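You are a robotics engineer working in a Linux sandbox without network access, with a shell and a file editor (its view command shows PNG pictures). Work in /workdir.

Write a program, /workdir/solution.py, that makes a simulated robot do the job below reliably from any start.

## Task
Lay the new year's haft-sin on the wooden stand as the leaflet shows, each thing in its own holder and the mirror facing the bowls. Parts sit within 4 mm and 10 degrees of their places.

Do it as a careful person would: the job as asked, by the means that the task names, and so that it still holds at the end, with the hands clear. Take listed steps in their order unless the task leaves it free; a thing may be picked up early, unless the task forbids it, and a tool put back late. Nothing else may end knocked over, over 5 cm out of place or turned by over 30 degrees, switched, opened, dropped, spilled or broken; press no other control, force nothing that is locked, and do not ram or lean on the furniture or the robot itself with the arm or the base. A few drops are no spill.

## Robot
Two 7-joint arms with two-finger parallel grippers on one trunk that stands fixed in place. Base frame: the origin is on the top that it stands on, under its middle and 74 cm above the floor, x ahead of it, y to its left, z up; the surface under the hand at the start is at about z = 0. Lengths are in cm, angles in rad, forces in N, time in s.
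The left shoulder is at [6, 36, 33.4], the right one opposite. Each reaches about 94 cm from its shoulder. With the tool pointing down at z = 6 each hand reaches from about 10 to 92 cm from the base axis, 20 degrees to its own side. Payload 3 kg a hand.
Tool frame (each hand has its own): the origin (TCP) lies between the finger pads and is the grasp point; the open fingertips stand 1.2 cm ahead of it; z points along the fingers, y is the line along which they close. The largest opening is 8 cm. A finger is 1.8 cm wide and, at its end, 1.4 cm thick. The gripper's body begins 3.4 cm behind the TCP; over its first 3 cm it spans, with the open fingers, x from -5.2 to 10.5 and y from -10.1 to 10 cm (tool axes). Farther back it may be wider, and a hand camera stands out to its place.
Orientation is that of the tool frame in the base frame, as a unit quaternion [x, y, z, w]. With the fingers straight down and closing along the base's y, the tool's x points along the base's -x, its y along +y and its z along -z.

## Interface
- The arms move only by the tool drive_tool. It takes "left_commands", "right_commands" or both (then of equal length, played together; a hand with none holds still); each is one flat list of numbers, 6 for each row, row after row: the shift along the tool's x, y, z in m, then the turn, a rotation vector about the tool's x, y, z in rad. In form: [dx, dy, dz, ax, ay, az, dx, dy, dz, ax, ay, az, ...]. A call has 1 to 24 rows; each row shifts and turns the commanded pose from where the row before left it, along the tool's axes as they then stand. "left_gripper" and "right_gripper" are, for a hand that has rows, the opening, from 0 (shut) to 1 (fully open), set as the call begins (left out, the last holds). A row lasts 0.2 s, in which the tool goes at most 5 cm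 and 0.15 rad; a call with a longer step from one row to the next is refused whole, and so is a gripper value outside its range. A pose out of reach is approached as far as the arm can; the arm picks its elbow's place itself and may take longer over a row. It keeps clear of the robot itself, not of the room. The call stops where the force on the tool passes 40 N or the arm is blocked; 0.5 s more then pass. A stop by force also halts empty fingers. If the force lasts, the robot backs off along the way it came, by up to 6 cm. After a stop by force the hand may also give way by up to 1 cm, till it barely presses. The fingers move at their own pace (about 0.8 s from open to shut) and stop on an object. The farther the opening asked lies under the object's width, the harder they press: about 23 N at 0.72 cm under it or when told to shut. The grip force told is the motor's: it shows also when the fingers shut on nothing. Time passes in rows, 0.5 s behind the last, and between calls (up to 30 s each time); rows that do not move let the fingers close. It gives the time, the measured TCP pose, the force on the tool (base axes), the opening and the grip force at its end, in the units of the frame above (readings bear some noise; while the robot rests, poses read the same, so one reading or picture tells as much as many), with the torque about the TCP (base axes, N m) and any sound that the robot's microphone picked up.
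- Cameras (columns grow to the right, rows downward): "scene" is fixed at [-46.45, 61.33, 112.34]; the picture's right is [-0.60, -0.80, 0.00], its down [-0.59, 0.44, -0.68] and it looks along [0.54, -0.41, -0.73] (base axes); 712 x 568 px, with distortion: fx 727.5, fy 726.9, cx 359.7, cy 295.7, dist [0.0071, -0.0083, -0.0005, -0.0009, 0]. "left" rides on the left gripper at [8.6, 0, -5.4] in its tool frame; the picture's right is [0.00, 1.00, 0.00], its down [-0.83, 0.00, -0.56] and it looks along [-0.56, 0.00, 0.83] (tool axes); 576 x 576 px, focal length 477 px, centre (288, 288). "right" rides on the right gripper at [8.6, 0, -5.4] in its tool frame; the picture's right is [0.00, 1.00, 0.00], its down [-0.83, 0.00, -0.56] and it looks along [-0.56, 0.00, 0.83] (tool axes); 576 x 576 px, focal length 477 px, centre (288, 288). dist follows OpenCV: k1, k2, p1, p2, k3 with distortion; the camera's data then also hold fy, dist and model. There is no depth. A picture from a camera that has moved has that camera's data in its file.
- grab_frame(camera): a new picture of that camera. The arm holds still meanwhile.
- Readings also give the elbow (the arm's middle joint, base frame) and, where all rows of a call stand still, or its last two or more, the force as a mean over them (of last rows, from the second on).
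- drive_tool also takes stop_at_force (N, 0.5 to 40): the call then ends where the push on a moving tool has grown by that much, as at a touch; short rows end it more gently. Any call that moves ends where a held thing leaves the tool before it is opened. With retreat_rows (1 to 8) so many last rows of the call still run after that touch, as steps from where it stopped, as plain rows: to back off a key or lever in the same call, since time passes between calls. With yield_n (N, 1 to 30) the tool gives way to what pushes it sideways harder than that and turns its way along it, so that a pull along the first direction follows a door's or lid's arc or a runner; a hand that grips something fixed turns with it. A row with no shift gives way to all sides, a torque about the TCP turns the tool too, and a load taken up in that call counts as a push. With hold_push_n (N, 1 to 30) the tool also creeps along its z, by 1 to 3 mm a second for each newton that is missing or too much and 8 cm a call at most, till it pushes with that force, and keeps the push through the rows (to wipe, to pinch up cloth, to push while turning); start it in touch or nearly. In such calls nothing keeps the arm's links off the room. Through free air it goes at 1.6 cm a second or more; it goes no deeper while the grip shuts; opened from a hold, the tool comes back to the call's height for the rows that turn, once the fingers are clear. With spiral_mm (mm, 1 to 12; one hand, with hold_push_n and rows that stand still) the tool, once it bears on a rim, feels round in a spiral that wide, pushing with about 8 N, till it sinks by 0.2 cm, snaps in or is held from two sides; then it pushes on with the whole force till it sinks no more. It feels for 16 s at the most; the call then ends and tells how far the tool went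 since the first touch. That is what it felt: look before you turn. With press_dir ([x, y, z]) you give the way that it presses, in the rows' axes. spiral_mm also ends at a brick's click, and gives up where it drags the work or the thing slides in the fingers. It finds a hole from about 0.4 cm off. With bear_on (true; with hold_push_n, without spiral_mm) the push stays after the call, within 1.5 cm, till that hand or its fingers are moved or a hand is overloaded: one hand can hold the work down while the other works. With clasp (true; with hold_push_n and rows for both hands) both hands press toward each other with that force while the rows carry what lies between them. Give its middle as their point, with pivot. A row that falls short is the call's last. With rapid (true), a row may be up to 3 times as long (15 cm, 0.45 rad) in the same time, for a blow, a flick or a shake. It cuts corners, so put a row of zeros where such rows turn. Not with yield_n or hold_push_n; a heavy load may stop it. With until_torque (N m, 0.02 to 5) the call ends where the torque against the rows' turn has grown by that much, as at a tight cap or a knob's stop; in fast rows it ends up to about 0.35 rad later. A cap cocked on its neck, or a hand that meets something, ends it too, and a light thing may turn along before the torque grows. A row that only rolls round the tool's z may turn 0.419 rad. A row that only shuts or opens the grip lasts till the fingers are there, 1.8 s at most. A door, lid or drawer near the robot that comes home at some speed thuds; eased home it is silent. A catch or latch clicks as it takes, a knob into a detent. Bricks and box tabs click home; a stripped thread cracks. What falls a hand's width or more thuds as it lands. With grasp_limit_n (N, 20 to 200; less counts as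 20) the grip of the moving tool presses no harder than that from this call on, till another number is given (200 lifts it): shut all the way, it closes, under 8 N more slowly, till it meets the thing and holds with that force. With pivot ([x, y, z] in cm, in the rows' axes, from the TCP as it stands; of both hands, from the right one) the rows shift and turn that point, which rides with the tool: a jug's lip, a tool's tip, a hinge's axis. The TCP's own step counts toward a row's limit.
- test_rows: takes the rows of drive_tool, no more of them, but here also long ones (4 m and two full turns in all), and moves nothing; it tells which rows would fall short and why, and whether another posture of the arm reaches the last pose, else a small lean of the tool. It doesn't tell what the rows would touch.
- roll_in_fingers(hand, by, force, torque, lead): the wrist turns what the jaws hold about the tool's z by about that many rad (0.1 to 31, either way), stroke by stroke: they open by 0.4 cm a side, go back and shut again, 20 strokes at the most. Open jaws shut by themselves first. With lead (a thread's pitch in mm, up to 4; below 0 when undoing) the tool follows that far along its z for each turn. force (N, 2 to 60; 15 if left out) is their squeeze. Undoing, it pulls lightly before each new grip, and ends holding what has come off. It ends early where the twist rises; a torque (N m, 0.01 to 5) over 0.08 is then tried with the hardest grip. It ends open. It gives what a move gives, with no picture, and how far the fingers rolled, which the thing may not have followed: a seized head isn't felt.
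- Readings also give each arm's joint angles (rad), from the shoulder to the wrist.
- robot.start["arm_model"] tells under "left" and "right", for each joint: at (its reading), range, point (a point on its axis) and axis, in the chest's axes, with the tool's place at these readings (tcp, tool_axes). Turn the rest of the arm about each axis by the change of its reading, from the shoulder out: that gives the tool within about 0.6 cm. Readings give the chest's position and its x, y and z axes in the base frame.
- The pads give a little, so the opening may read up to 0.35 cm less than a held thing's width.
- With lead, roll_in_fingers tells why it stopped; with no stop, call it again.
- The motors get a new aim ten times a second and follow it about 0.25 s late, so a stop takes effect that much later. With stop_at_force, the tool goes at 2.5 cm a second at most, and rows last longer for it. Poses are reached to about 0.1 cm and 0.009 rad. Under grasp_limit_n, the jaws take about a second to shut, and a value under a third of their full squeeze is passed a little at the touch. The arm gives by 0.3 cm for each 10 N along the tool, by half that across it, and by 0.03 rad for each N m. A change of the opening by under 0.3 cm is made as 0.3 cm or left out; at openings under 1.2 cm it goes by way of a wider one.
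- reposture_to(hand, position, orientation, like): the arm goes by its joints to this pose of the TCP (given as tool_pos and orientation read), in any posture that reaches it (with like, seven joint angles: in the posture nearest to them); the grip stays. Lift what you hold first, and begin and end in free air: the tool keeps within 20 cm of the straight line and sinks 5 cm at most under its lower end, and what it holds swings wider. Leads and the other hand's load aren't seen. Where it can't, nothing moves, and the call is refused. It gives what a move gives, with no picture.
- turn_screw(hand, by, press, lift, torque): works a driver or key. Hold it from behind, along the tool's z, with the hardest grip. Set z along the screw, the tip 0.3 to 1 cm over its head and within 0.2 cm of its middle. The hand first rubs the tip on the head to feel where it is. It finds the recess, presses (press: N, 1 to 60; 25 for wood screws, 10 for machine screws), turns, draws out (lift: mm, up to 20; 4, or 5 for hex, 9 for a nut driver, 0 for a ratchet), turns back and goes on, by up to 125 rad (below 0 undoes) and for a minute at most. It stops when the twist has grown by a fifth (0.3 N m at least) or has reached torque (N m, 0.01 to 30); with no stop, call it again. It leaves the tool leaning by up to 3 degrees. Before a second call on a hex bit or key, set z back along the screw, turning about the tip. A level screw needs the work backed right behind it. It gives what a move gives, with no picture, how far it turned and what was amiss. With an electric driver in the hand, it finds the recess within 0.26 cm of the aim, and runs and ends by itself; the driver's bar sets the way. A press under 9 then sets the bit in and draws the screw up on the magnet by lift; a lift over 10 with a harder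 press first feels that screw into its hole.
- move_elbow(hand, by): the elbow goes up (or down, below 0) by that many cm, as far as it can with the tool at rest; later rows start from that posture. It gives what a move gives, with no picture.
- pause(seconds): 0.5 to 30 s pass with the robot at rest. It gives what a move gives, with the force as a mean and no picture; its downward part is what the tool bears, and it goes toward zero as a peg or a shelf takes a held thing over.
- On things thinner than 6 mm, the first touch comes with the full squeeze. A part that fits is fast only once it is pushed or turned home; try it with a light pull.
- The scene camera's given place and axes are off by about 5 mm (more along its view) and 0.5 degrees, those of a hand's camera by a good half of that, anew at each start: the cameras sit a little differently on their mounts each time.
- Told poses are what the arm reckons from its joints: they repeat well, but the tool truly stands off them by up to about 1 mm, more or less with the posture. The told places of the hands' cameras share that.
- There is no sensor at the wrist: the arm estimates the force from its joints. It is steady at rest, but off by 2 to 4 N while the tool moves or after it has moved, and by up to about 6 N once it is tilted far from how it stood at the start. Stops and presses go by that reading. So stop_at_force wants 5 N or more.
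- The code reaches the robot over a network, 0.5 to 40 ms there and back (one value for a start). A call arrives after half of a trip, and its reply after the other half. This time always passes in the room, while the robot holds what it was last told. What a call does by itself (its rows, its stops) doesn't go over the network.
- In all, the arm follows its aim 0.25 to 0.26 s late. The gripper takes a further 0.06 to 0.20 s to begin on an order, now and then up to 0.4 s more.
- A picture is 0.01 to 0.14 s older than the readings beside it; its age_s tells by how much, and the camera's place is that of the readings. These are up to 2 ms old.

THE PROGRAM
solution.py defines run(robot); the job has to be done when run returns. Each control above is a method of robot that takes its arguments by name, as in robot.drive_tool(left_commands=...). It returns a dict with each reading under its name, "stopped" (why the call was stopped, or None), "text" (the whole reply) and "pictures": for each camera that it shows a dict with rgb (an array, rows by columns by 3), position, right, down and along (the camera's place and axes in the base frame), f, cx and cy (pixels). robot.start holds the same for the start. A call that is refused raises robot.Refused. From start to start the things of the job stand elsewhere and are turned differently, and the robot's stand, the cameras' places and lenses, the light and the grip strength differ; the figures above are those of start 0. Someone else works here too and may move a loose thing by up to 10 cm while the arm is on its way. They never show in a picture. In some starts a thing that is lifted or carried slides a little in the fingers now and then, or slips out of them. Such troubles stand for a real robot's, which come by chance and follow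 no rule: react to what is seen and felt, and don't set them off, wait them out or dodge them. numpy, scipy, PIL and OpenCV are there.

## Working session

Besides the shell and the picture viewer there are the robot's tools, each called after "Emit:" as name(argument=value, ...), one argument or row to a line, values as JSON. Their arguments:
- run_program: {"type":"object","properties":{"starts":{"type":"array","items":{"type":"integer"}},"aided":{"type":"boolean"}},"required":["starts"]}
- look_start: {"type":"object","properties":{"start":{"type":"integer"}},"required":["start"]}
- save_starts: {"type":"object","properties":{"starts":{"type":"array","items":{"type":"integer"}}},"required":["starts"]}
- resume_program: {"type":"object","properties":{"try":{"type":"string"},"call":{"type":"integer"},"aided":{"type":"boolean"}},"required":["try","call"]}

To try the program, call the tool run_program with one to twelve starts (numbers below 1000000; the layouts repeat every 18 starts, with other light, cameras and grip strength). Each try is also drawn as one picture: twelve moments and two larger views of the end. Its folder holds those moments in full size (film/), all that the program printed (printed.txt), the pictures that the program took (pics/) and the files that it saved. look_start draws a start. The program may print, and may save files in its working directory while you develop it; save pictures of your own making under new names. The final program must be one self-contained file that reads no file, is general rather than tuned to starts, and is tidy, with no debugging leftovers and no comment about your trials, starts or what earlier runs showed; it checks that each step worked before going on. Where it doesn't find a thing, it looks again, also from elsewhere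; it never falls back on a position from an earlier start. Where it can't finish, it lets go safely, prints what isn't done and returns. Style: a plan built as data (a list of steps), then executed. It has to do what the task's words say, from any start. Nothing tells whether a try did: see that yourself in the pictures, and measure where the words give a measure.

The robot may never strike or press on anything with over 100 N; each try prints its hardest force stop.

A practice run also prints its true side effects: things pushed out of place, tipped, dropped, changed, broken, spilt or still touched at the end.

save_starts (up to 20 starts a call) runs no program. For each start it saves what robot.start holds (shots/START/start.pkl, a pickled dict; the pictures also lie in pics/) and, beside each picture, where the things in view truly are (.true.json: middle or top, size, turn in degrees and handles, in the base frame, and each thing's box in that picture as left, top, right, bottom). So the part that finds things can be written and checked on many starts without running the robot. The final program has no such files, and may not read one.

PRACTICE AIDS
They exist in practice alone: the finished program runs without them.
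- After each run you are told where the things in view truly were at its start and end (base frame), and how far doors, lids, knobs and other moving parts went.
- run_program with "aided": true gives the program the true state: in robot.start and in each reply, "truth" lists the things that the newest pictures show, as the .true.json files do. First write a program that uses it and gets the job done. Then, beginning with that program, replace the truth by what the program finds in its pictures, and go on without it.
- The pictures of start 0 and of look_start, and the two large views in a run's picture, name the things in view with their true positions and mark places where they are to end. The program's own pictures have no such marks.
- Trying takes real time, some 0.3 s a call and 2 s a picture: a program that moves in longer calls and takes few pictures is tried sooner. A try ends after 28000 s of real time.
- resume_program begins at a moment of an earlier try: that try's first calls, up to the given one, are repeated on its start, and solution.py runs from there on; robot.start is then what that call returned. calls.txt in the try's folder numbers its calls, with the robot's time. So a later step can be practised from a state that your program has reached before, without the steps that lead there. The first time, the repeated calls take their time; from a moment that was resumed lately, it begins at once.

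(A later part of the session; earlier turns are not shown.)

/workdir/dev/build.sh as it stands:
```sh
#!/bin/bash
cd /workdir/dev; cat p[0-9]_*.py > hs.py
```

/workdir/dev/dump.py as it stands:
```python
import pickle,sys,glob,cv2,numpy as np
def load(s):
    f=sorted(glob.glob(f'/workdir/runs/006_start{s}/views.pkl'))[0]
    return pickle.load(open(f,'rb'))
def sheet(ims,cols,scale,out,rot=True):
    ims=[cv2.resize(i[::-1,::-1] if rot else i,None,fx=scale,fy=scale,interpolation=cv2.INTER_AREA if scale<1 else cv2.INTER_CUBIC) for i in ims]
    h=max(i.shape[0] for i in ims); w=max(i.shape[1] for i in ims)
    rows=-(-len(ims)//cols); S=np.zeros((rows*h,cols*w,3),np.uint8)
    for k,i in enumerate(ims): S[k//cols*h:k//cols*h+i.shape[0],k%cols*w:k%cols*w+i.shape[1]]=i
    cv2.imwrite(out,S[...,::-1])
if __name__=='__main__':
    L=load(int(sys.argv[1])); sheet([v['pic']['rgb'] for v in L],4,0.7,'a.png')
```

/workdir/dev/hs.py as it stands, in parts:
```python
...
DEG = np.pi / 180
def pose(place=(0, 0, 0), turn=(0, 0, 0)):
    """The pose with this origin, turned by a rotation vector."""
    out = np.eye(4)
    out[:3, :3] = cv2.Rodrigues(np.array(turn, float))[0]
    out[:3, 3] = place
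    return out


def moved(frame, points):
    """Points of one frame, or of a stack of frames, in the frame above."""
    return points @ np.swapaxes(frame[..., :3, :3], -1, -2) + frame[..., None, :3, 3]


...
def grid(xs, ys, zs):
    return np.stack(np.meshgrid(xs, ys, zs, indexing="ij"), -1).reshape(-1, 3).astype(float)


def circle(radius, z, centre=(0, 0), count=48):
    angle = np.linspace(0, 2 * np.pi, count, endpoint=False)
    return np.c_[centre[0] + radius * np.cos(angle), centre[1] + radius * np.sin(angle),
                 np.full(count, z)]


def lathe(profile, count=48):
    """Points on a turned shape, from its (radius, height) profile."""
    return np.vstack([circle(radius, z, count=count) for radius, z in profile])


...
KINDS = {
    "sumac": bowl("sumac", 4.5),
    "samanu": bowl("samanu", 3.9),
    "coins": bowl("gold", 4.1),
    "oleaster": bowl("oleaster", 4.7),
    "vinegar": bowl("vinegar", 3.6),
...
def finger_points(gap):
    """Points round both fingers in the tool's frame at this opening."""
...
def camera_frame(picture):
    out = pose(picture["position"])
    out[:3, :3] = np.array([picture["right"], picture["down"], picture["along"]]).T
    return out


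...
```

View /workdir/dev/a.png

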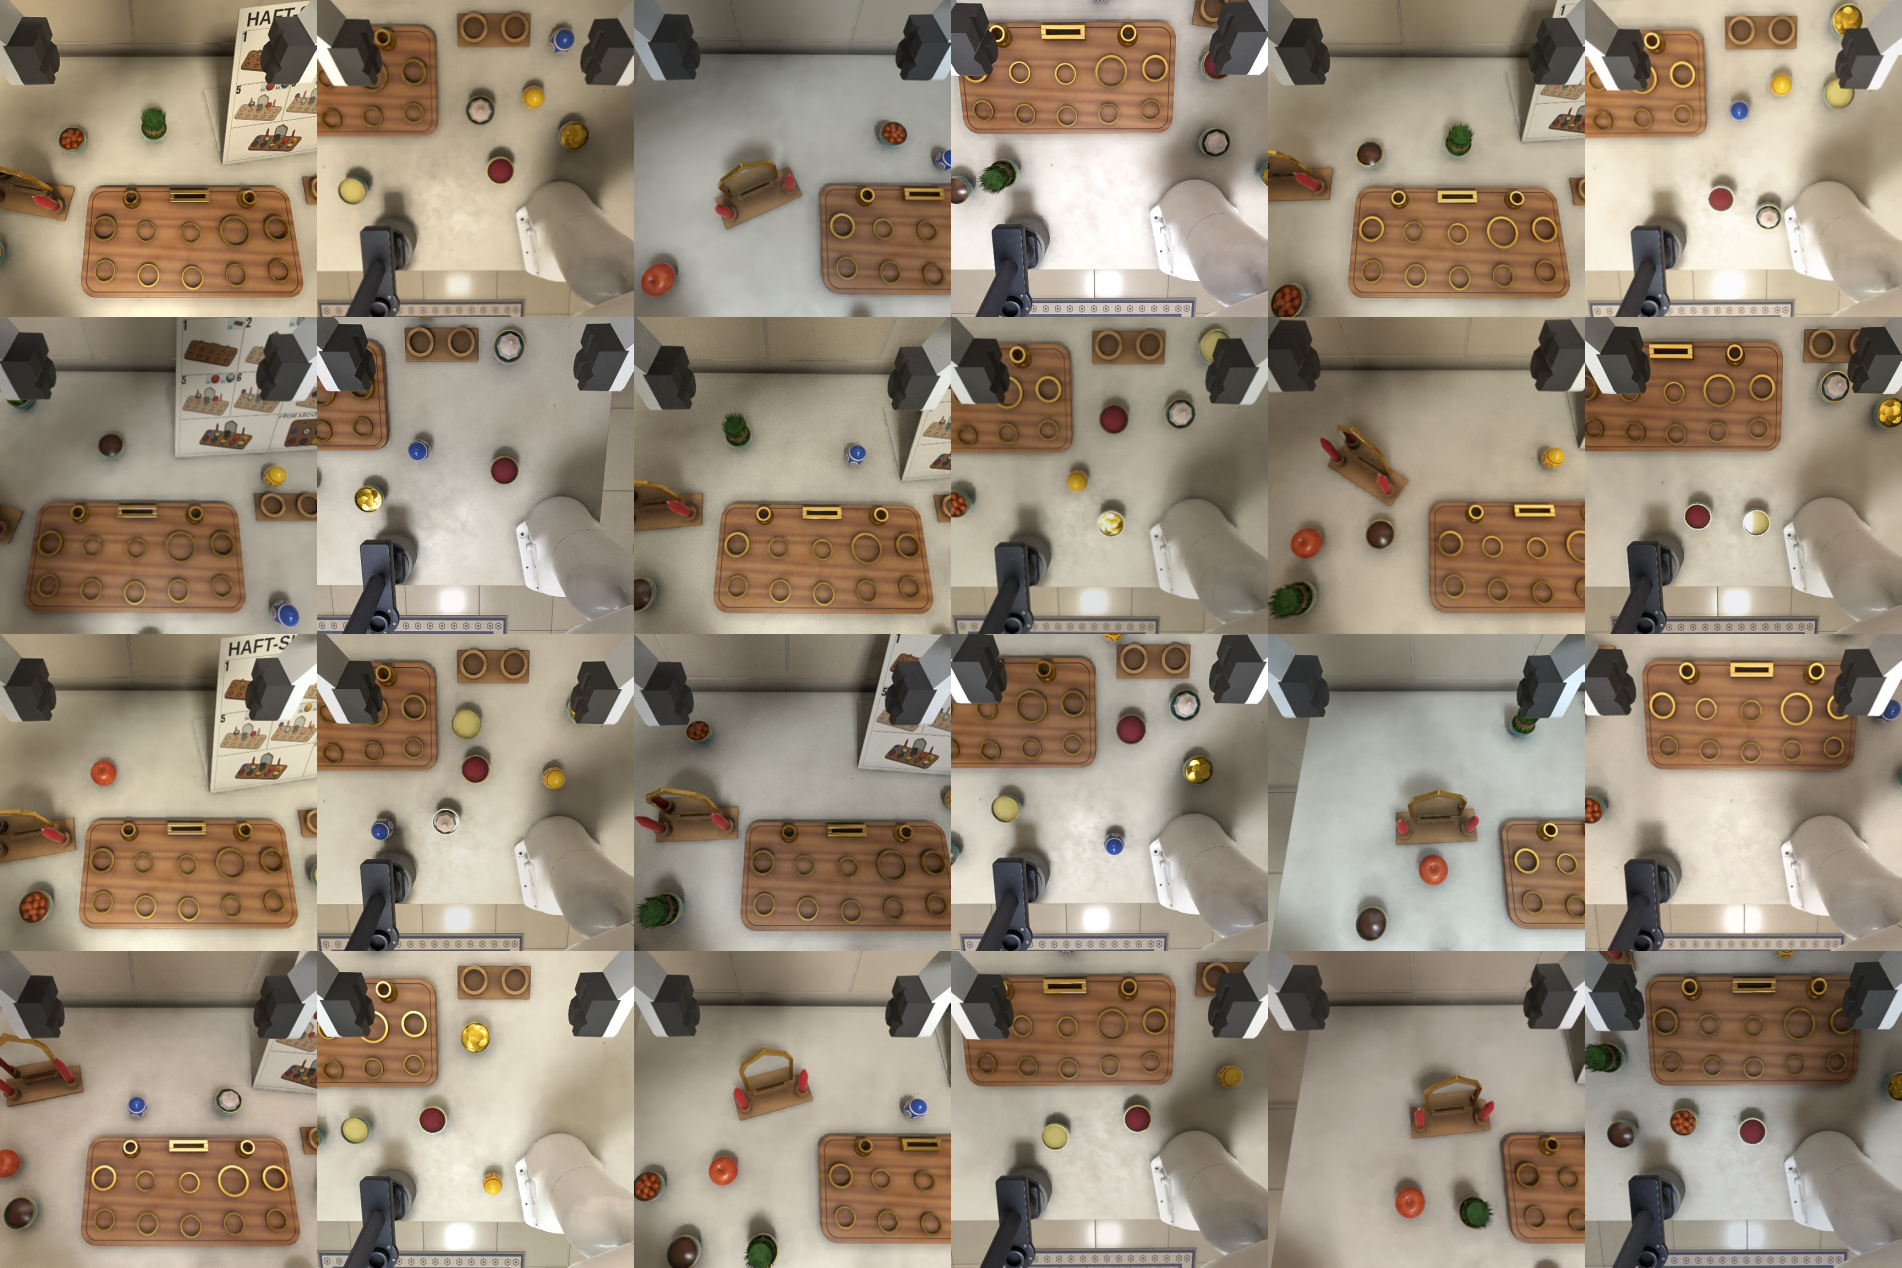

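```bash
cd /workdir/dev; cat > p3_sight.py <<'EOF'
# ------------------------------------------------------------------------------ measuring in pictures

EDGE = 0.05                        # least step of the log brightness over a pixel that is an edge
OFFSET_STEP = 0.5                  # pixels between the samples across an outline
CHANCE = np.random.default_rng(0).uniform(-1, 1, (1500, 6)) * (np.arange(1500) > 0)[:, None]


class View:
    """One picture of a hand's camera."""

    def __init__(self, arm, picture):
        self.arm, self.told = arm, camera_frame(picture)
        self.tool = self.told @ np.linalg.inv(arm.camera_mount)
        self.focal, self.centre = picture["f"], np.array([picture["cx"], picture["cy"]]) - 0.5
        self.rgb = picture["rgb"]
        self.log = cv2.GaussianBlur(np.log(self.rgb.astype(np.float32) + 20), (0, 0), 0.7)
        fingers = np.split(moved(self.tool, finger_points(arm.gap)), 2)
        self.free = self.without(fingers, np.pad(np.ones(np.array(self.rgb.shape[:2]) - 4), 2), 15)

    @property
    def frame(self):
        return self.told @ self.arm.camera_fix

    def project(self, points, frame=None):
        frame = self.frame if frame is None else frame
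        local = (points - frame[:3, 3]) @ frame[:3, :3]
        return local[..., :2] / np.maximum(local[..., 2:], 0.5) * self.focal + self.centre

    def without(self, shapes, mask, margin=5):
        """A copy of the mask with the convex shapes struck out."""
        mask = mask.astype(np.float32)
        for shape in shapes:
            hull = cv2.convexHull(self.project(shape).astype(np.int32))
            cv2.fillConvexPoly(mask, hull, 0)
            cv2.polylines(mask, [hull], True, 0, margin)
        return mask

    def outline(self, frame, shapes, spacing=4):
        """Points of the shapes, in their own frame, along their outlines; and the normals there."""
        points, normals = [], []
        for shape in shapes:
            pixels = self.project(moved(frame, shape))
            order = cv2.convexHull(pixels.astype(np.float32), returnPoints=False)[:, 0]
            sides = pixels[np.roll(order, -1)] - pixels[order]
            lengths = np.linalg.norm(sides, axis=1)
            ends = np.cumsum(lengths)
            at = np.linspace(0, ends[-1], int(np.clip(ends[-1] / spacing, 12, 400)), endpoint=False)
            side = np.searchsorted(ends, at, "right")
            rest = ((ends[side] - at) / lengths[side])[:, None]
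            points.append(shape[order][side] * rest + shape[np.roll(order, -1)][side] * (1 - rest))
            normals.append(sides[side, ::-1] * (1, -1) / lengths[side, None])
        return np.vstack(points), np.vstack(normals)

    def edges(self, pixels, normals, reach, mask):
        """The strength of edges across an outline, up to reach pixels to either side."""
        offsets = np.arange(-reach - OFFSET_STEP, reach + 1.5 * OFFSET_STEP, OFFSET_STEP)
        spots = pixels[:, None] + offsets[:, None] * normals[:, None]
        along = normals[:, None, ::-1] * (1, -1)
        before, after = sample(self.log, spots - along), sample(self.log, spots + along)
        shades = (before + after + sample(self.log, spots)) / 3
        across = np.linalg.norm(shades[:, 2:] - shades[:, :-2], axis=2)
        strength = np.maximum(across - np.linalg.norm(after - before, axis=2)[:, 1:-1] / 2, 0)
        return np.where(sample(mask, spots[:, 1:-1]) > 0.99, strength, np.nan)


def sample(image, pixels):
    """The image at these places; zero outside it."""
    flat = pixels.reshape(-1, 2).astype(np.float32)
    table = np.pad(flat, ((0, -len(flat) % 1024), (0, 0))).reshape(-1, 1024, 2)
    values = cv2.remap(image, table, None, cv2.INTER_LINEAR).reshape(-1, *image.shape[2:])
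    return values[:len(flat)].reshape(pixels.shape[:-1] + image.shape[2:])


def nearest_edges(strength, reach):
    """For each row of strengths the offset of the edge that it most likely means, or nan."""
    offsets = np.linspace(-reach, reach, strength.shape[1])[1:-1]
    low, mid, high = strength[:, :-2], strength[:, 1:-1], strength[:, 2:]
    worth = np.where((mid >= low) & (mid > high) & (mid > EDGE), mid, 0)
    best = np.argmax(worth * np.exp(-(offsets / reach) ** 2), 1)
    low, mid, high, worth = (part[np.arange(len(best)), best] for part in (low, mid, high, worth))
    fine = OFFSET_STEP / 2 * (low - high) / np.minimum(low - 2 * mid + high, -1e-6)
    return np.where(worth > 0, offsets[best] + fine, np.nan)


@dataclass
class Fit:
    frame: np.ndarray
    agreed: float                  # share of the outline in view that lies on an edge
    seen: float                    # share of the outline that is in view


def nudged(frame, pivot, change):
    """The frame shifted and turned about a pivot pose, in that pose's axes."""
    return pivot @ pose(change[:3], change[3:6]) @ np.linalg.inv(pivot) @ frame


def fit_outline(views, masks, shapes, frame, spread, pivot=None, camera_spread=None):
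    """Move a frame till the outlines of its shapes lie on the edges in the views.

    spread tells how far it may be off along and about the axes of the pivot; with
    camera_spread the place of the views' camera on its hand is corrected too.
    """
    pivot = frame if pivot is None else pivot
    arm, first_fix = views[0].arm, views[0].arm.camera_fix
    scale = np.r_[spread, np.zeros(6) if camera_spread is None else camera_spread]
    loose = np.flatnonzero(scale)

    def placed(values):
        change = np.zeros(12)
        change[loose] = values * scale[loose]
        return nudged(frame, pivot, change), pose(change[6:9], change[9:])

    def linearised(values, reach):
        """Edge strengths across all outlines, and how each value shifts the outlines."""
        trials = [placed(values + step) for step in np.vstack([0 * values, 0.01 * np.eye(len(values))])]
        strengths, slopes = [], []
        for view, mask in zip(views, masks):
            points, normals = view.outline(trials[0][0], shapes)
            pixels = np.array([view.project(moved(at, points), view.frame @ fix) for at, fix in trials])
            strengths.append(view.edges(pixels[0], normals, reach, mask))
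            slopes.append(((pixels[1:] - pixels[0]) * normals).sum(2).T / 0.01)
        return np.vstack(strengths), np.vstack(slopes)

    values = np.zeros(len(loose))
    for width in (1.5, 0.4) if camera_spread is None else ():
        slopes = linearised(values, 1)[1]
        reach = int(np.clip(width * np.percentile(np.abs(slopes).sum(1), 80), 2, 60))
        strength = np.minimum(np.nan_to_num(linearised(values, reach)[0], nan=EDGE / 2), 4 * EDGE)
        strength = cv2.GaussianBlur(strength, (0, 1), 1 + reach / 8)
        every = -(-len(slopes) // 300)
        trials = width * CHANCE[:, :len(values)]
        columns = np.rint((trials @ slopes[::every].T + reach) / OFFSET_STEP).astype(int)
        worth = strength[np.arange(0, len(slopes), every), np.clip(columns, 0, strength.shape[1] - 1)]
        values = values + trials[np.argmax(worth.mean(1) * (1 - 0.02 * np.square(values + trials).sum(1)))]
    for reach in (4, 3, 2, 2) if camera_spread is None else (10, 8, 6, 4, 3, 2, 2, 2):
        strength, slopes = linearised(values, reach)
        offsets = nearest_edges(strength, reach)
        found = ~np.isnan(offsets)
        step = np.zeros(len(values))
        for _ in range(4):
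            weight = 0.5 / (1 + np.square((offsets[found] - slopes[found] @ step) / (reach / 4)))
            weighted = slopes[found].T * weight
            step = np.linalg.solve(weighted @ slopes[found] + np.eye(len(values)),
                                   weighted @ offsets[found] - values)
        values = values + step
    frame, fix = placed(values)
    arm.camera_fix = first_fix @ fix
    in_view = ~np.isnan(strength).any(1)
    on_edge = np.abs(offsets - slopes @ step)[in_view] < 1.0
    return Fit(frame, on_edge.sum() / max(in_view.sum(), 20), in_view.mean())


EOF
./build.sh
cat > devlib.py <<'EOF'
import pickle,sys,glob,cv2,numpy as np,time
sys.path.insert(0,'/workdir/dev')
import hs
from hs import *
from dump import load,sheet
np.set_printoptions(precision=2,suppress=True,linewidth=170)
NAMES={'sumac bowl':'sumac','samanu bowl':'samanu','coin bowl':'coins','oleaster bowl':'oleaster','vinegar bowl':'vinegar','garlic bowl':'garlic','wheatgrass bowl':'wheatgrass','small apple':'apple','brass mirror':'mirror','red taper candle':'candle','blue wooden egg':'blue egg','yellow wooden egg':'yellow egg','leaflet':'leaflet','candle holder':'rack','egg rest':'egg rest','wooden stand':'stand'}
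class FakeArm:
    def __init__(s,side,tool,pic):
        s.side=side; s.gap=8.0; s.camera_fix=np.eye(4); s.camera_mount=np.linalg.inv(tool)@camera_frame(pic); s.white=None
def views_of(s):
    L=load(s); arms={}; V=[]
    for v in L:
        if v['side'] not in arms: arms[v['side']]=FakeArm(v['side'],v['tool'],v['pic'])
        w=View(arms[v['side']],v['pic']); w.tag=v['tag']; w.truth=v['truth']; w.rgb=v['pic']['rgb']; V.append(w)
    T=[]
    for v in L:
        for x in v['truth']:
            if not any(x['name']==t['name'] and np.allclose(x['centre'],t['centre'],atol=.5) for t in T): T.append(x)
    return arms,V,T
def draw(v,items,scale=1,crop=None,mask=None):
    im=v.rgb.copy()
    if mask is not None: im[mask<.5]//=2
    im=cv2.resize(im,None,fx=scale,fy=scale,interpolation=cv2.INTER_CUBIC); allp=[]
    for frame,shapes in items:
        p,n=v.outline(frame,shapes,3); uv=(v.project(moved(frame,p))+.5)*scale-.5; allp.append(uv)
        for u in uv:
            if abs(u).max()<5000: cv2.circle(im,(int(round(u[0])),int(round(u[1]))),0 if scale<2 else 1,(255,0,255),-1)
    if crop:
        uv=np.vstack(allp); c=(uv.min(0)+uv.max(0))/2
        im=cv2.getRectSubPix(im,(crop,crop),(float(int(c[0])),float(int(c[1]))))
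    return im
def vec(F): return np.r_[F[:3,3],Rotation.from_matrix(F[:3,:3]).as_rotvec()/DEG]
EOF
cat > t_cal.py <<'EOF'
from devlib import *
FX={}
for s in range(18,30):
    arms,V,T=views_of(s)
    st=[t for t in T if t['name']=='wooden stand']
    sy=st[0]['centre'][1] if st else -10
    if s==18: print([t for t in T if t['name'] in('wooden stand','candle holder','egg rest','leaflet')]); print(V[0].told)
    for side,a in arms.items():
        W=[v for v in V if v.arm is a and v.tag=='calib']; t0=time.time()
        f=fit_outline(W,[v.free for v in W],KINDS['stand'].outlines,pose((33.2,sy,0)),[1,1,0,0,0,.03],camera_spread=[.3]*3+[.01]*3)
        per=[fit_outline([v],[v.free],KINDS['stand'].outlines,f.frame,[.2,.2,.2,0,0,.005]).frame[:3,3]-f.frame[:3,3] for v in W]
        print(s,side,vec(f.frame)[[0,1,5]],'%.2f %.2f'%(f.agreed,f.seen),vec(a.camera_fix),'%.1fs'%(time.time()-t0),np.abs(per).max(0))
        FX[s,side]=a.camera_fix
pickle.dump(FX,open('fx.pkl','wb'))
EOF
python3 t_cal.py
```

```text
[{'name': 'wooden stand', 'centre': [33.2, 10.0, 2.1], 'size': [41.0, 20.4, 4.2], 'yaw': -90.0, 'tilt': 0, 'foot_top_z': [0.0, 4.2]}, {'name': 'candle holder', 'centre': [41.6, 42.7, 1.4], 'size': [17.0, 7.0, 2.8], 'yaw': -100.0, 'tilt': 0, 'foot_top_z': [0.0, 2.8]}, {'name': 'leaflet', 'centre': [61.2, -17.0, 13.3], 'size': [42.0, 19.3, 26.5], 'yaw': -81.0, 'tilt': 0, 'foot_top_z': [0.0, 26.5]}, {'name': 'egg rest', 'centre': [43.0, -21.5, 1.0], 'size': [14.0, 6.0, 1.9], 'yaw': -90.0, 'tilt': 0, 'foot_top_z': [0.0, 1.9]}]
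[[-0.17  0.93  0.33 31.13]
 [ 0.99  0.16  0.05 48.76]
 [-0.    0.33 -0.94 54.75]
 [ 0.    0.    0.    1.  ]]
18 left [33.11 10.01  0.06] 0.90 1.00 [ 0.07  0.23  0.07 -0.08 -0.08  0.04] 0.3s [0.01 0.01 0.04]
18 right [33.18  9.97  0.05] 0.78 1.00 [ 0.28 -0.23 -0.08 -0.5  -0.08  0.04] 0.3s [0.05 0.02 0.13]
19 left [33.29 -9.91  0.62] 0.83 0.89 [-0.14 -0.16 -0.31  0.09  0.61 -0.71] 0.2s [0.04 0.03 0.16]
19 right [33.23 -9.94 -0.16] 0.95 1.00 [-0.13  0.04  0.64  0.24 -0.09  0.24] 0.2s [0.01 0.02 0.04]
20 left [33.19 10.06  0.13] 0.94 1.00 [ 0.04  0.15 -0.05 -0.1   0.15 -0.12] 0.2s [0.02 0.01 0.01]
20 right [33.23 10.03 -0.04] 0.91 1.00 [ 0.01  0.01 -1.02 -0.16  0.01  0.27] 0.2s [0.01 0.01 0.03]
21 left [33.26 20.02 -0.1 ] 0.81 1.00 [-0.09 -0.06 -0.02 -0.22 -0.05 -0.22] 0.2s [0.02 0.02 0.06]
21 right [33.29 20.   -0.25] 0.91 1.00 [-0.04 -0.26  0.01  0.01  0.23  0.13] 0.2s [0.02 0.02 0.02]
22 left [33.26  9.93 -0.32] 0.92 1.00 [ 0.02  0.4  -0.36  0.05 -0.08  0.11] 0.2s [0.02 0.02 0.05]
22 right [33.26  9.95 -0.46] 0.89 1.00 [-0.07  0.11 -0.13 -0.06  0.13  0.32] 0.2s [0.02 0.01 0.05]
23 left [33.21 -5.03 -0.06] 0.90 0.97 [ 0.02 -0.06  0.5   0.15  0.01  0.05] 0.2s [0.03 0.01 0.03]
23 right [33.21 -5.01  0.11] 0.93 1.00 [ 0.24 -0.16 -0.04  0.09 -0.27 -0.04] 0.2s [0.02 0.01 0.03]
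24 left [33.19 10.04  0.21] 0.89 1.00 [-0.29  0.03 -0.58 -0.22 -0.19  0.05] 0.2s [0.03 0.   0.02]
24 right [33.22 10.01  0.35] 0.90 1.00 [-0.1   0.09 -0.58 -0.05  0.11 -0.3 ] 0.3s [0.06 0.04 0.04]
25 left [33.2   4.98  0.12] 0.90 0.98 [-0.13  0.27 -0.47 -0.25  0.03 -0.08] 0.3s [0.03 0.01 0.04]
25 right [33.24  5.   -0.17] 0.88 1.00 [ 0.03 -0.45  0.21 -0.1  -0.17  0.05] 0.3s [0.02 0.   0.05]
26 left [ 33.2  -20.05  -0.07] 0.88 0.64 [-0.15 -0.08 -0.66 -0.04  0.06 -0.03] 0.2s [0.04 0.02 0.04]
26 right [ 33.13 -20.04  -0.3 ] 0.92 1.00 [-0.17 -0.02 -0.06 -0.12 -0.25  0.29] 0.3s [0.01 0.02 0.03]
27 left [33.16  9.96 -0.18] 0.93 1.00 [ 0.09  0.01 -0.58 -0.23 -0.05  0.07] 0.3s [0.02 0.02 0.05]
27 right [33.16  9.95 -0.2 ] 0.95 1.00 [ 0.01  0.09 -0.23 -0.2  -0.27  0.2 ] 0.3s [0.02 0.02 0.02]
28 left [33.35 -9.95  0.35] 0.76 0.89 [ 0.13 -0.47 -0.93 -0.46 -0.23 -0.58] 0.3s [0.08 0.06 0.29]
28 right [33.35 -9.97  0.14] 0.85 1.00 [ 0.09  0.06 -0.21 -0.07  0.08  0.16] 0.3s [0.02 0.02 0.08]
29 left [ 33.16 -20.04   0.23] 0.73 0.64 [-0.51 -0.44 -0.51 -0.29  0.79  0.07] 0.3s [0.12 0.35 0.1 ]
29 right [ 33.16 -19.96   0.14] 0.90 1.00 [-0.04 -0.07  0.02  0.05  0.26  0.14] 0.2s [0.02 0.01 0.02]
```

```bash
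cd /workdir/dev; cat > t_fing.py <<'EOF'
from devlib import *
FX=pickle.load(open('fx.pkl','rb')); ims=[]
for s,side in [(19,'right'),(20,'right'),(23,'left'),(27,'left'),(18,'left'),(25,'right')]:
    arms,V,T=views_of(s); a=arms[side]; a.camera_fix=FX[s,side]
    v=[v for v in V if v.arm is a][1]
    print(s,side,v.focal,v.centre,vec(a.camera_mount))
    im=cv2.resize(np.clip(v.rgb*1.5,0,255).astype('u1'),None,fx=1.5,fy=1.5,interpolation=cv2.INTER_CUBIC)
    for fr,col in((v.frame,(255,0,255)),(v.told,(0,255,0))):
        for u in (v.project(moved(v.tool,finger_points(8.0)),fr)+.5)*1.5-.5: cv2.circle(im,(int(round(u[0])),int(round(u[1]))),2,col,-1)
    ims.append(im[560:])
sheet(ims,2,1,'a.png')
EOF
python3 t_fing.py
```

```text
19 right 477.4 [287.5 287.5] [  8.65   0.01  -5.49 -26.86 -26.71  87.06]
20 right 477.4 [287.5 287.5] [  8.54   0.06  -5.35 -26.78 -26.86  87.15]
23 left 477.4 [287.5 287.5] [  8.57  -0.04  -5.45 -26.83 -26.71  87.12]
27 left 477.4 [287.5 287.5] [  8.69   0.    -5.42 -26.72 -26.85  87.12]
18 left 477.4 [287.5 287.5] [  8.64   0.04  -5.47 -26.72 -26.72  87.14]
25 right 477.4 [287.5 287.5] [  8.66   0.    -5.51 -26.9  -26.79  87.14]
```

View /workdir/dev/a.png

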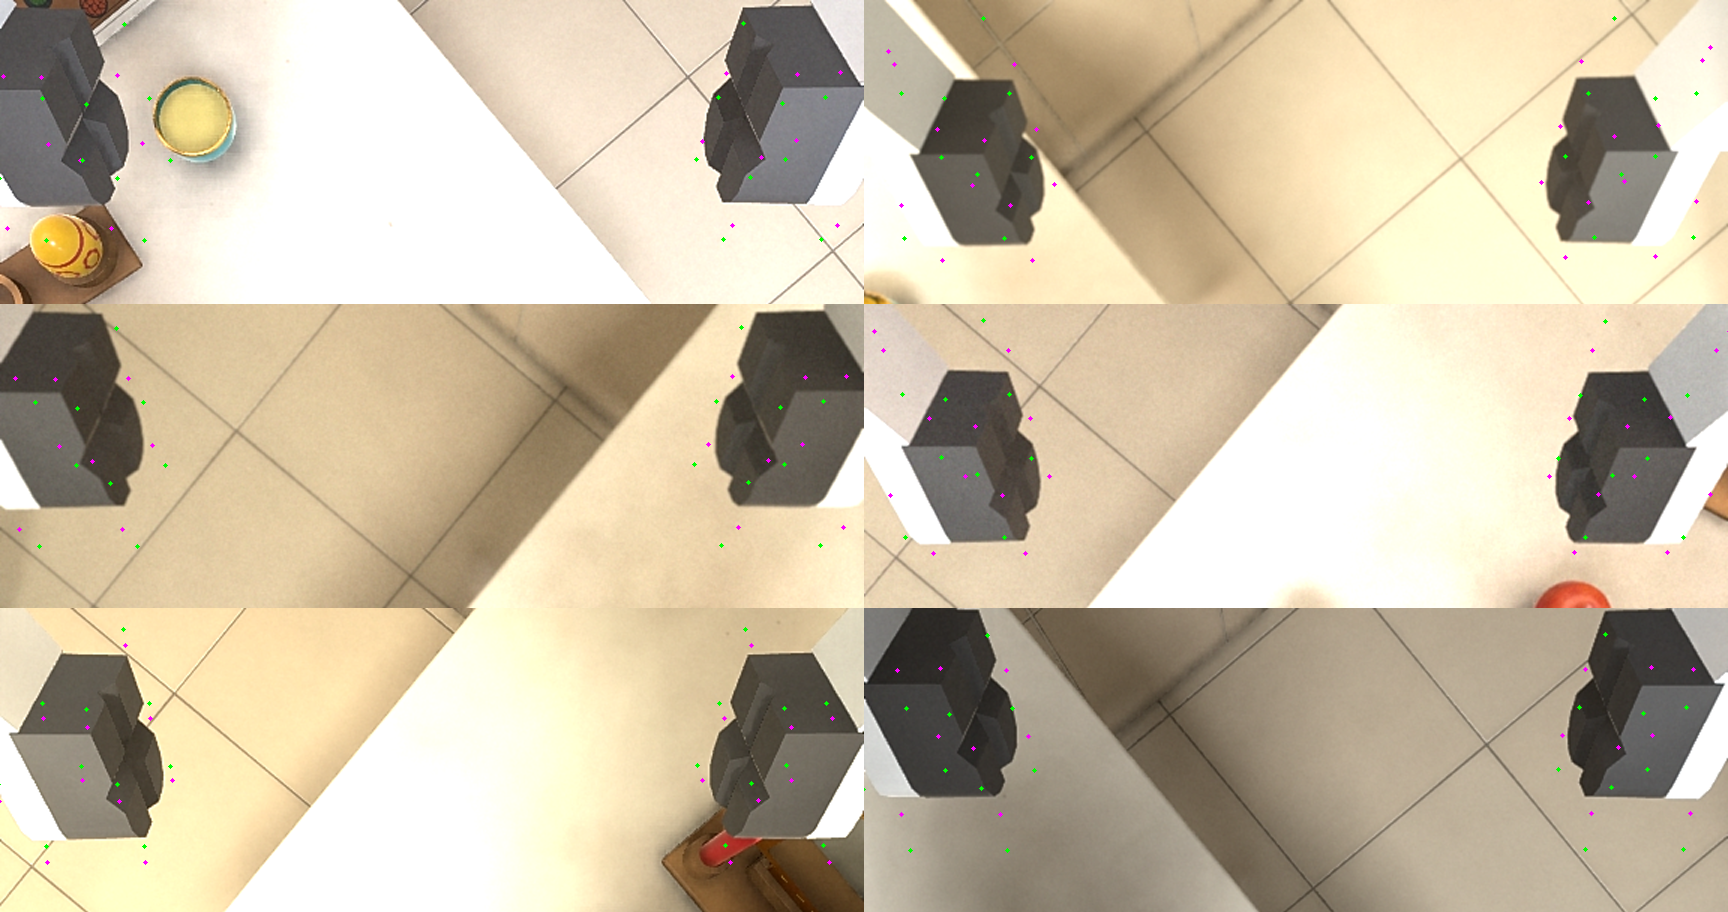

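```bash
cd /workdir/dev; cat > t_col.py <<'EOF'
from devlib import *
FX=pickle.load(open('fx.pkl','rb'))
L=load(20)
print(np.array([vec(np.linalg.inv(v['tool'])@camera_frame(v['pic'])) for v in L]))
def white(v):
    lg=np.log(v.rgb[::4,::4].astype('f4')+8)[v.free[::4,::4]>.5]
    ok=(np.ptp(lg,axis=1)<.35)&(lg.max(1)<np.log(258))
    return np.median(lg[ok],0),ok.mean()
for s in (18,19,26,27):
    arms,V,T=views_of(s)
    for side in arms:
        print(s,side,' '.join('(%.2f %.2f %3.0f)'%(w[0]-w[1],w[1]-w[2],np.exp(w[1])) for w,_ in [white(v) for v in V if v.arm.side==side]))
# close crops of each kind
ims=[]
for name in ['sumac bowl','samanu bowl','coin bowl','oleaster bowl','vinegar bowl','garlic bowl','wheatgrass bowl','small apple','blue wooden egg','yellow wooden egg']:
    row=[]
    for s in range(18,30):
        arms,V,T=views_of(s)
        for side in arms: arms[side].camera_fix=FX[s,side]
        t=[t for t in T if t['name']==name]
        if not t: print('unseen',s,name); row.append(np.zeros((120,120,3),'u1')); continue
        c=np.array(t[0]['centre']); best=None
        for v in V:
            if v.tag!='survey': continue
            u=v.project(c[None]); m=sample(cv2.erode(v.free,np.ones((41,41))),u)[0]
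            if m>.99 and any(x['name']==name for x in v.truth): best=(v,u[0])
        if best is None: print('not in survey',s,name,c); row.append(np.zeros((120,120,3),'u1')); continue
        row.append(cv2.resize(cv2.getRectSubPix(best[0].rgb,(80,80),tuple(map(float,best[1]))),(120,120),interpolation=cv2.INTER_CUBIC))
    ims+=row
sheet(ims,12,1,'a.png')
EOF
python3 t_col.py
```

```text
[[  8.61   0.05  -5.46 -26.78 -26.84  87.15]
 [  8.6   -0.    -5.44 -26.78 -26.83  87.15]
 [  8.61   0.01  -5.46 -26.69 -26.82  87.05]
 [  8.65   0.03  -5.44 -26.77 -26.8   87.05]
 [  8.59   0.01  -5.42 -26.74 -26.8   87.04]
 [  8.62   0.04  -5.41 -26.84 -26.84  87.01]
 [  8.66   0.03  -5.42 -26.85 -26.77  87.12]
 [  8.66  -0.05  -5.44 -26.79 -26.73  87.13]
 [  8.54   0.06  -5.35 -26.78 -26.86  87.15]
 [  8.56   0.03  -5.33 -26.82 -26.79  87.06]
 [  8.56   0.    -5.32 -26.81 -26.75  87.05]
 [  8.54  -0.01  -5.34 -26.85 -26.8   87.05]
 [  8.56   0.02  -5.31 -26.84 -26.8   87.15]
 [  8.5   -0.01  -5.36 -26.83 -26.85  87.03]
 [  8.52  -0.    -5.36 -26.81 -26.69  87.21]
 [  8.56  -0.01  -5.33 -26.9  -26.71  87.18]]
18 left (0.09 0.20 168) (0.08 0.18 186) (0.08 0.16 174) (0.07 0.18 182) (0.08 0.18 173) (0.08 0.17 199) (0.07 0.17 183) (0.07 0.18 179)
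18 right (0.09 0.19 152) (0.11 0.21 167) (0.09 0.17 165) (0.09 0.17 164) (0.09 0.17 161) (0.09 0.17 162) (0.08 0.18 143) (0.09 0.18 149)
19 left (0.03 0.09 144) (0.03 0.09 152) (0.01 0.04 185) (0.00 0.04 164) (0.00 0.04 183) (0.00 0.04 164) (0.00 0.04 187) (0.01 0.05 172)
19 right (0.06 0.06 162) (0.06 0.06 191) (0.05 0.06 181) (0.05 0.05 175) (0.05 0.04 185) (0.05 0.04 188) (0.05 0.05 190) (0.05 0.05 178)
26 left (0.02 0.10 131) (0.01 0.08 139) (-0.02 0.03 183) (-0.02 0.04 189) (-0.02 0.03 191) (-0.02 0.03 177) (-0.02 0.03 187) (-0.02 0.03 185)
26 right (0.06 0.10 186) (0.07 0.10 191) (0.07 0.10 185) (0.07 0.11 163) (0.07 0.10 181) (0.07 0.11 170) (0.07 0.11 181) (0.07 0.11 175)
27 left (0.09 0.13 151) (0.08 0.11 177) (0.08 0.09 178) (0.08 0.11 164) (0.09 0.11 177) (0.08 0.10 201) (0.08 0.11 174) (0.09 0.11 187)
27 right (0.06 0.16 152) (0.06 0.14 171) (0.04 0.10 200) (0.05 0.11 189) (0.06 0.11 186) (0.05 0.11 185) (0.05 0.12 184) (0.06 0.13 168)
```

View /workdir/dev/a.png

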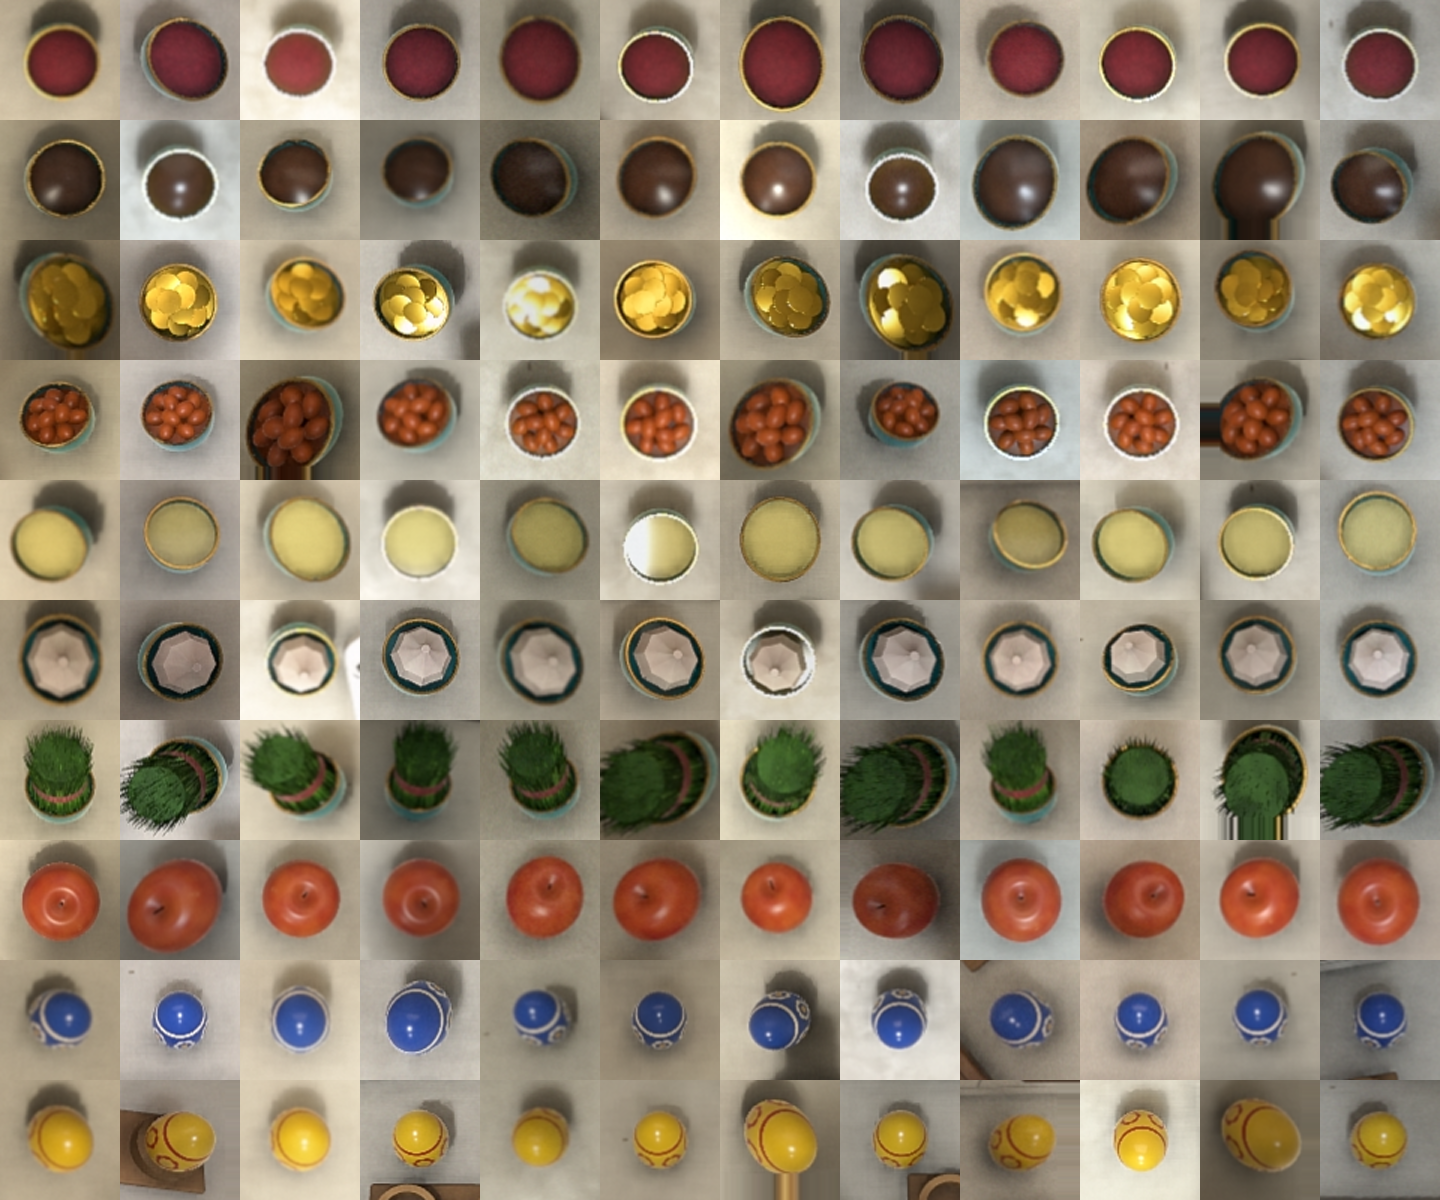

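```bash
cd /workdir/dev; cat >> devlib.py <<'EOF'
def true_frame(t):
    n=NAMES[t['name']]; F=pose((t['centre'][0],t['centre'][1],t['foot_top_z'][0]),(0,0,(t['yaw']+90)*DEG if not KINDS[n].round else 0))
    if n=='leaflet': F=F@pose((-9.65,0,0))
    return F
def calibrated(s):
    FX=pickle.load(open('/workdir/dev/fx.pkl','rb')); arms,V,T=views_of(s)
    for side in arms: arms[side].camera_fix=FX[s,side]
    return arms,V,T
EOF
cat > t_col2.py <<'EOF'
from devlib import *
import matplotlib; matplotlib.use('Agg'); import matplotlib.pyplot as plt
def tints(v):
    lg=np.log(cv2.GaussianBlur(v.rgb,(0,0),.8).astype('f4')+8); few=lg[::4,::4][v.free[::4,::4]>.5]
    w=np.median(few[(np.ptp(few,axis=1)<.35)&(few.max(1)<np.log(258))],0); lg=lg-w
    return np.stack([lg[...,0]-lg[...,1],lg[...,1]-lg[...,2],lg.mean(2)],-1).astype('f4')
def disc(r,z,dz=0): return np.vstack([circle(r*k,z+dz*(1-k*k),count=n) for k,n in((.3,6),(.65,12),(1,18))])
M={'sumac':disc(1.9,3.6,.6),'samanu':disc(1.9,3.4,.4),'coins':disc(1.9,3.6,.3),'oleaster':disc(1.9,3.7,.6),'vinegar':disc(1.9,3.1),'garlic':disc(1.3,4,1),'wheatgrass':disc(1.7,7.5,1),
 'apple':disc(2.1,2.8,1.5),'blue egg':disc(1.3,3.4,1.5),'yellow egg':disc(1.3,3.4,1.5),'candle':lathe([(.3,z) for z in np.linspace(4,9,9)],4),
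 'stand':grid(np.linspace(-9,9,7),np.linspace(-18,18,9),[2]),'rack':grid([-2.8,0,3],np.linspace(-7.5,7.5,9),[.8]),'egg rest':grid([-2.5,0,2.5],np.linspace(-6.5,6.5,9),[.6]),
 'mirror':np.array([(0,s*y,z) for s in(1,-1) for y,z in[(4.9,4),(4.9,6),(4.9,8),(4.9,10),(4.7,11.6),(3.8,13.3),(2.6,14.3),(1.4,15.1),(0,16)]]),'leaflet':moved(LEAFLET_FACE,grid([0],np.linspace(-20,20,9),np.linspace(1,29,7)))}
D={k:[] for k in M}; D['garlic ring']=[]
for s in range(18,30):
    arms,V,T=calibrated(s)
    for v in V:
        im=tints(v)
        for t in v.truth:
            n=NAMES[t['name']]
            for key,P in [(n,M[n])]+([('garlic ring',circle(2.3,3.5,count=24))] if n=='garlic' else []):
                u=v.project(moved(true_frame(t),P))
                if sample(v.free,u).min()>.99: D[key].append(sample(im,u))
fig,ax=plt.subplots(1,2,figsize=(18,9))
for k,(n,d) in enumerate(D.items()):
    if not d: continue
    d=np.array(d); med=np.median(d,1); f=d.reshape(-1,3); sp=np.abs(d[...,2]-med[:,None,2]).mean(1); ro=np.abs(np.diff(d[...,2],axis=1)).mean(1)
    print('%-12s %3d'%(n,len(d)),'p10',np.percentile(f,10,0),'p50',np.median(f,0),'p90',np.percentile(f,90,0),'rough',np.percentile(ro,[2,10,50,90,98]))
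    c=plt.cm.tab20(k)
    for a,(i,j) in zip(ax,((0,1),(0,2))): a.scatter(med[:,i],med[:,j],color=c,s=14); a.text(*np.median(med[:,[i,j]],0),n,fontsize=13)
plt.tight_layout(); plt.savefig('a.png',dpi=85)
EOF
python3 t_col2.py
```

```text
Traceback (most recent call last):
  File "/workdir/dev/t_col2.py", line 2, in <module>
    import matplotlib; matplotlib.use('Agg'); import matplotlib.pyplot as plt
    ^^^^^^^^^^^^^^^^^
ModuleNotFoundError: No module named 'matplotlib'
```

```bash
cd /workdir/dev; python3 - <<'EOF'
s=open('t_col2.py').read()
s=s.replace("import matplotlib; matplotlib.use('Agg'); import matplotlib.pyplot as plt\n","").replace("fig,ax=plt.subplots(1,2,figsize=(18,9))\n","")
s=s[:s.index("    c=plt.cm")]
s+="    ang=np.degrees(np.arctan2(f[:,1],f[:,0])); sat=np.hypot(f[:,0],f[:,1]); print(' '*20,'hue',np.percentile(ang,[5,20,50,80,95]).round(),'sat',np.percentile(sat,[5,20,50,80,95]))\n"
open('t_col2.py','w').write(s)
EOF
python3 t_col2.py
```

```text
sumac         40 p10 [ 0.68 -0.23 -1.1 ] p50 [ 0.76 -0.2  -0.87] p90 [ 0.81 -0.14 -0.69] rough [0.03 0.03 0.04 0.05 0.05]
                     hue [-18. -16. -15. -13.  -7.] sat [0.65 0.74 0.78 0.82 0.85]
samanu        39 p10 [ 0.14 -0.01 -1.37] p50 [ 0.27  0.13 -1.08] p90 [ 0.34  0.23 -0.67] rough [0.06 0.08 0.15 0.19 0.2 ]
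                     hue [-24.  11.  25.  32.  39.] sat [0.1  0.2  0.31 0.38 0.43]
coins         28 p10 [ 0.04  0.56 -0.94] p50 [ 0.18  0.99 -0.47] p90 [0.23 1.14 0.11] rough [0.11 0.12 0.2  0.28 0.3 ]
                     hue [77. 78. 80. 81. 90.] sat [0.23 0.85 1.01 1.12 1.21]
oleaster      56 p10 [ 0.49  0.25 -1.33] p50 [ 0.61  0.47 -0.91] p90 [ 0.7   0.69 -0.49] rough [0.18 0.24 0.31 0.4  0.46]
                     hue [24. 31. 38. 43. 48.] sat [0.49 0.63 0.77 0.9  1.04]
vinegar       65 p10 [-0.02  0.08 -0.19] p50 [ 0.02  0.35 -0.02] p90 [0.04 0.38 0.34] rough [0.01 0.01 0.02 0.04 0.08]
                     hue [-118.   85.   86.   88.   90.] sat [0.09 0.29 0.35 0.38 0.39]
garlic        39 p10 [ 0.01 -0.05 -0.22] p50 [ 0.04 -0.01 -0.  ] p90 [0.07 0.03 0.19] rough [0.03 0.04 0.06 0.08 0.09]
                     hue [-88. -50. -18.  16.  28.] sat [0.03 0.04 0.05 0.07 0.09]
wheatgrass    47 p10 [-0.45  0.5  -1.66] p50 [-0.41  0.61 -1.27] p90 [-0.37  0.78 -0.99] rough [0.06 0.07 0.11 0.15 0.16]
                     hue [117. 120. 124. 127. 129.] sat [0.61 0.66 0.73 0.83 0.95]
apple         35 p10 [ 0.57  0.15 -0.96] p50 [ 0.71  0.31 -0.7 ] p90 [ 0.8   0.44 -0.42] rough [0.08 0.08 0.1  0.14 0.16]
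                     hue [10. 17. 23. 29. 33.] sat [0.51 0.68 0.8  0.86 0.91]
blue egg      58 p10 [-0.44 -0.72 -0.93] p50 [-0.32 -0.63 -0.66] p90 [-0.1  -0.3  -0.24] rough [0.06 0.07 0.1  0.18 0.2 ]
                     hue [-122. -120. -117. -112. -103.] sat [0.17 0.53 0.71 0.8  0.86]
yellow egg    44 p10 [ 0.13  0.82 -0.71] p50 [ 0.17  1.09 -0.44] p90 [ 0.24  1.29 -0.17] rough [0.03 0.04 0.07 0.13 0.15]
                     hue [69. 78. 81. 83. 84.] sat [0.69 0.95 1.11 1.25 1.34]
candle        66 p10 [ 0.83 -0.09 -1.18] p50 [ 1.   -0.05 -0.87] p90 [ 1.11 -0.01 -0.71] rough [0.02 0.03 0.05 0.12 0.16]
                     hue [-6. -4. -3. -1.  1.] sat [0.78 0.89 1.   1.08 1.14]
stand         77 p10 [ 0.2   0.15 -0.96] p50 [ 0.28  0.26 -0.54] p90 [ 0.33  0.52 -0.28] rough [0.16 0.17 0.2  0.24 0.25]
                     hue [29. 36. 42. 47. 70.] sat [0.23 0.32 0.39 0.46 0.68]
rack           9 p10 [ 0.21  0.21 -1.47] p50 [ 0.24  0.28 -0.96] p90 [ 0.5   0.37 -0.57] rough [0.13 0.13 0.2  0.22 0.22]
                     hue [-1. 48. 51. 53. 57.] sat [0.31 0.34 0.38 0.47 0.93]
mirror        15 p10 [ 0.17  0.38 -1.25] p50 [ 0.24  0.62 -0.73] p90 [ 0.42  0.74 -0.41] rough [0.13 0.14 0.19 0.23 0.26]
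                     hue [41. 56. 66. 72. 74.] sat [0.37 0.57 0.68 0.77 0.87]
garlic ring   35 p10 [-0.66 -0.08 -1.58] p50 [-0.17 -0.01 -1.03] p90 [ 0.04  0.19 -0.19] rough [0.14 0.16 0.24 0.27 0.31]
                     hue [-178. -174.  -69.  142.  177.] sat [0.03 0.08 0.24 0.51 0.77]
```

```bash
cd /workdir/dev; cat > t_leaf.py <<'EOF'
from devlib import *
out=[]
for s in (21,24,18):
    arms,V,T=calibrated(s)
    t=[t for t in T if t['name']=='leaflet'][0]; F=true_frame(t)@LEAFLET_FACE
    P=moved(F,grid([0],np.arange(23,-23,-1/14),np.arange(32,-2,-1/14))).reshape(-1,476,3).transpose(1,0,2)
    acc=np.zeros(P.shape,'f4'); n=np.zeros(P.shape[:2],'f4')
    for v in V:
        u=v.project(P); m=sample(v.free,u)*(n==0); acc+=sample(v.rgb.astype('f4'),u)*m[...,None]; n+=m
    im=(acc/np.maximum(n,1e-3)[...,None]).astype('u1').copy()
    for y in range(-20,21,5): cv2.putText(im,str(y),((23-y)*14-5,12),0,.4,(0,0,255)); cv2.line(im,((23-y)*14,14),((23-y)*14,28),(0,0,255))
    for z in range(0,31,5): cv2.putText(im,str(z),(0,(32-z)*14),0,.4,(0,0,255)); cv2.line(im,(14,(32-z)*14),(28,(32-z)*14),(0,0,255))
    out.append(im)
# rack and egg rest from above
for s,name,z in ((26,'candle holder',.8),(19,'candle holder',2.8),(21,'egg rest',1.9)):
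    arms,V,T=calibrated(s)
    t=[t for t in T if t['name']==name][0]; F=true_frame(t)
    P=moved(F,grid(np.arange(8.5,-8.5,-1/28),np.arange(11.5,-11.5,-1/28),[z])).reshape(476,-1,3)
    v=max(V,key=lambda v:sample(v.free,v.project(P)).mean()-.002*np.linalg.norm(v.frame[:2,3]-F[:2,3]))
    out.append(np.clip(sample(v.rgb.astype('f4'),v.project(P))*1.4,0,255).astype('u1'))
sheet(out,3,1,'a.png',rot=False)
EOF
python3 t_leaf.py
```

```text
Traceback (most recent call last):
  File "/workdir/dev/t_leaf.py", line 5, in <module>
    t=[t for t in T if t['name']=='leaflet'][0]; F=true_frame(t)@LEAFLET_FACE
      ~~~~~~~~~~~~~~~~~~~~~~~~~~~~~~~~~~~~~~^^^
IndexError: list index out of range
```

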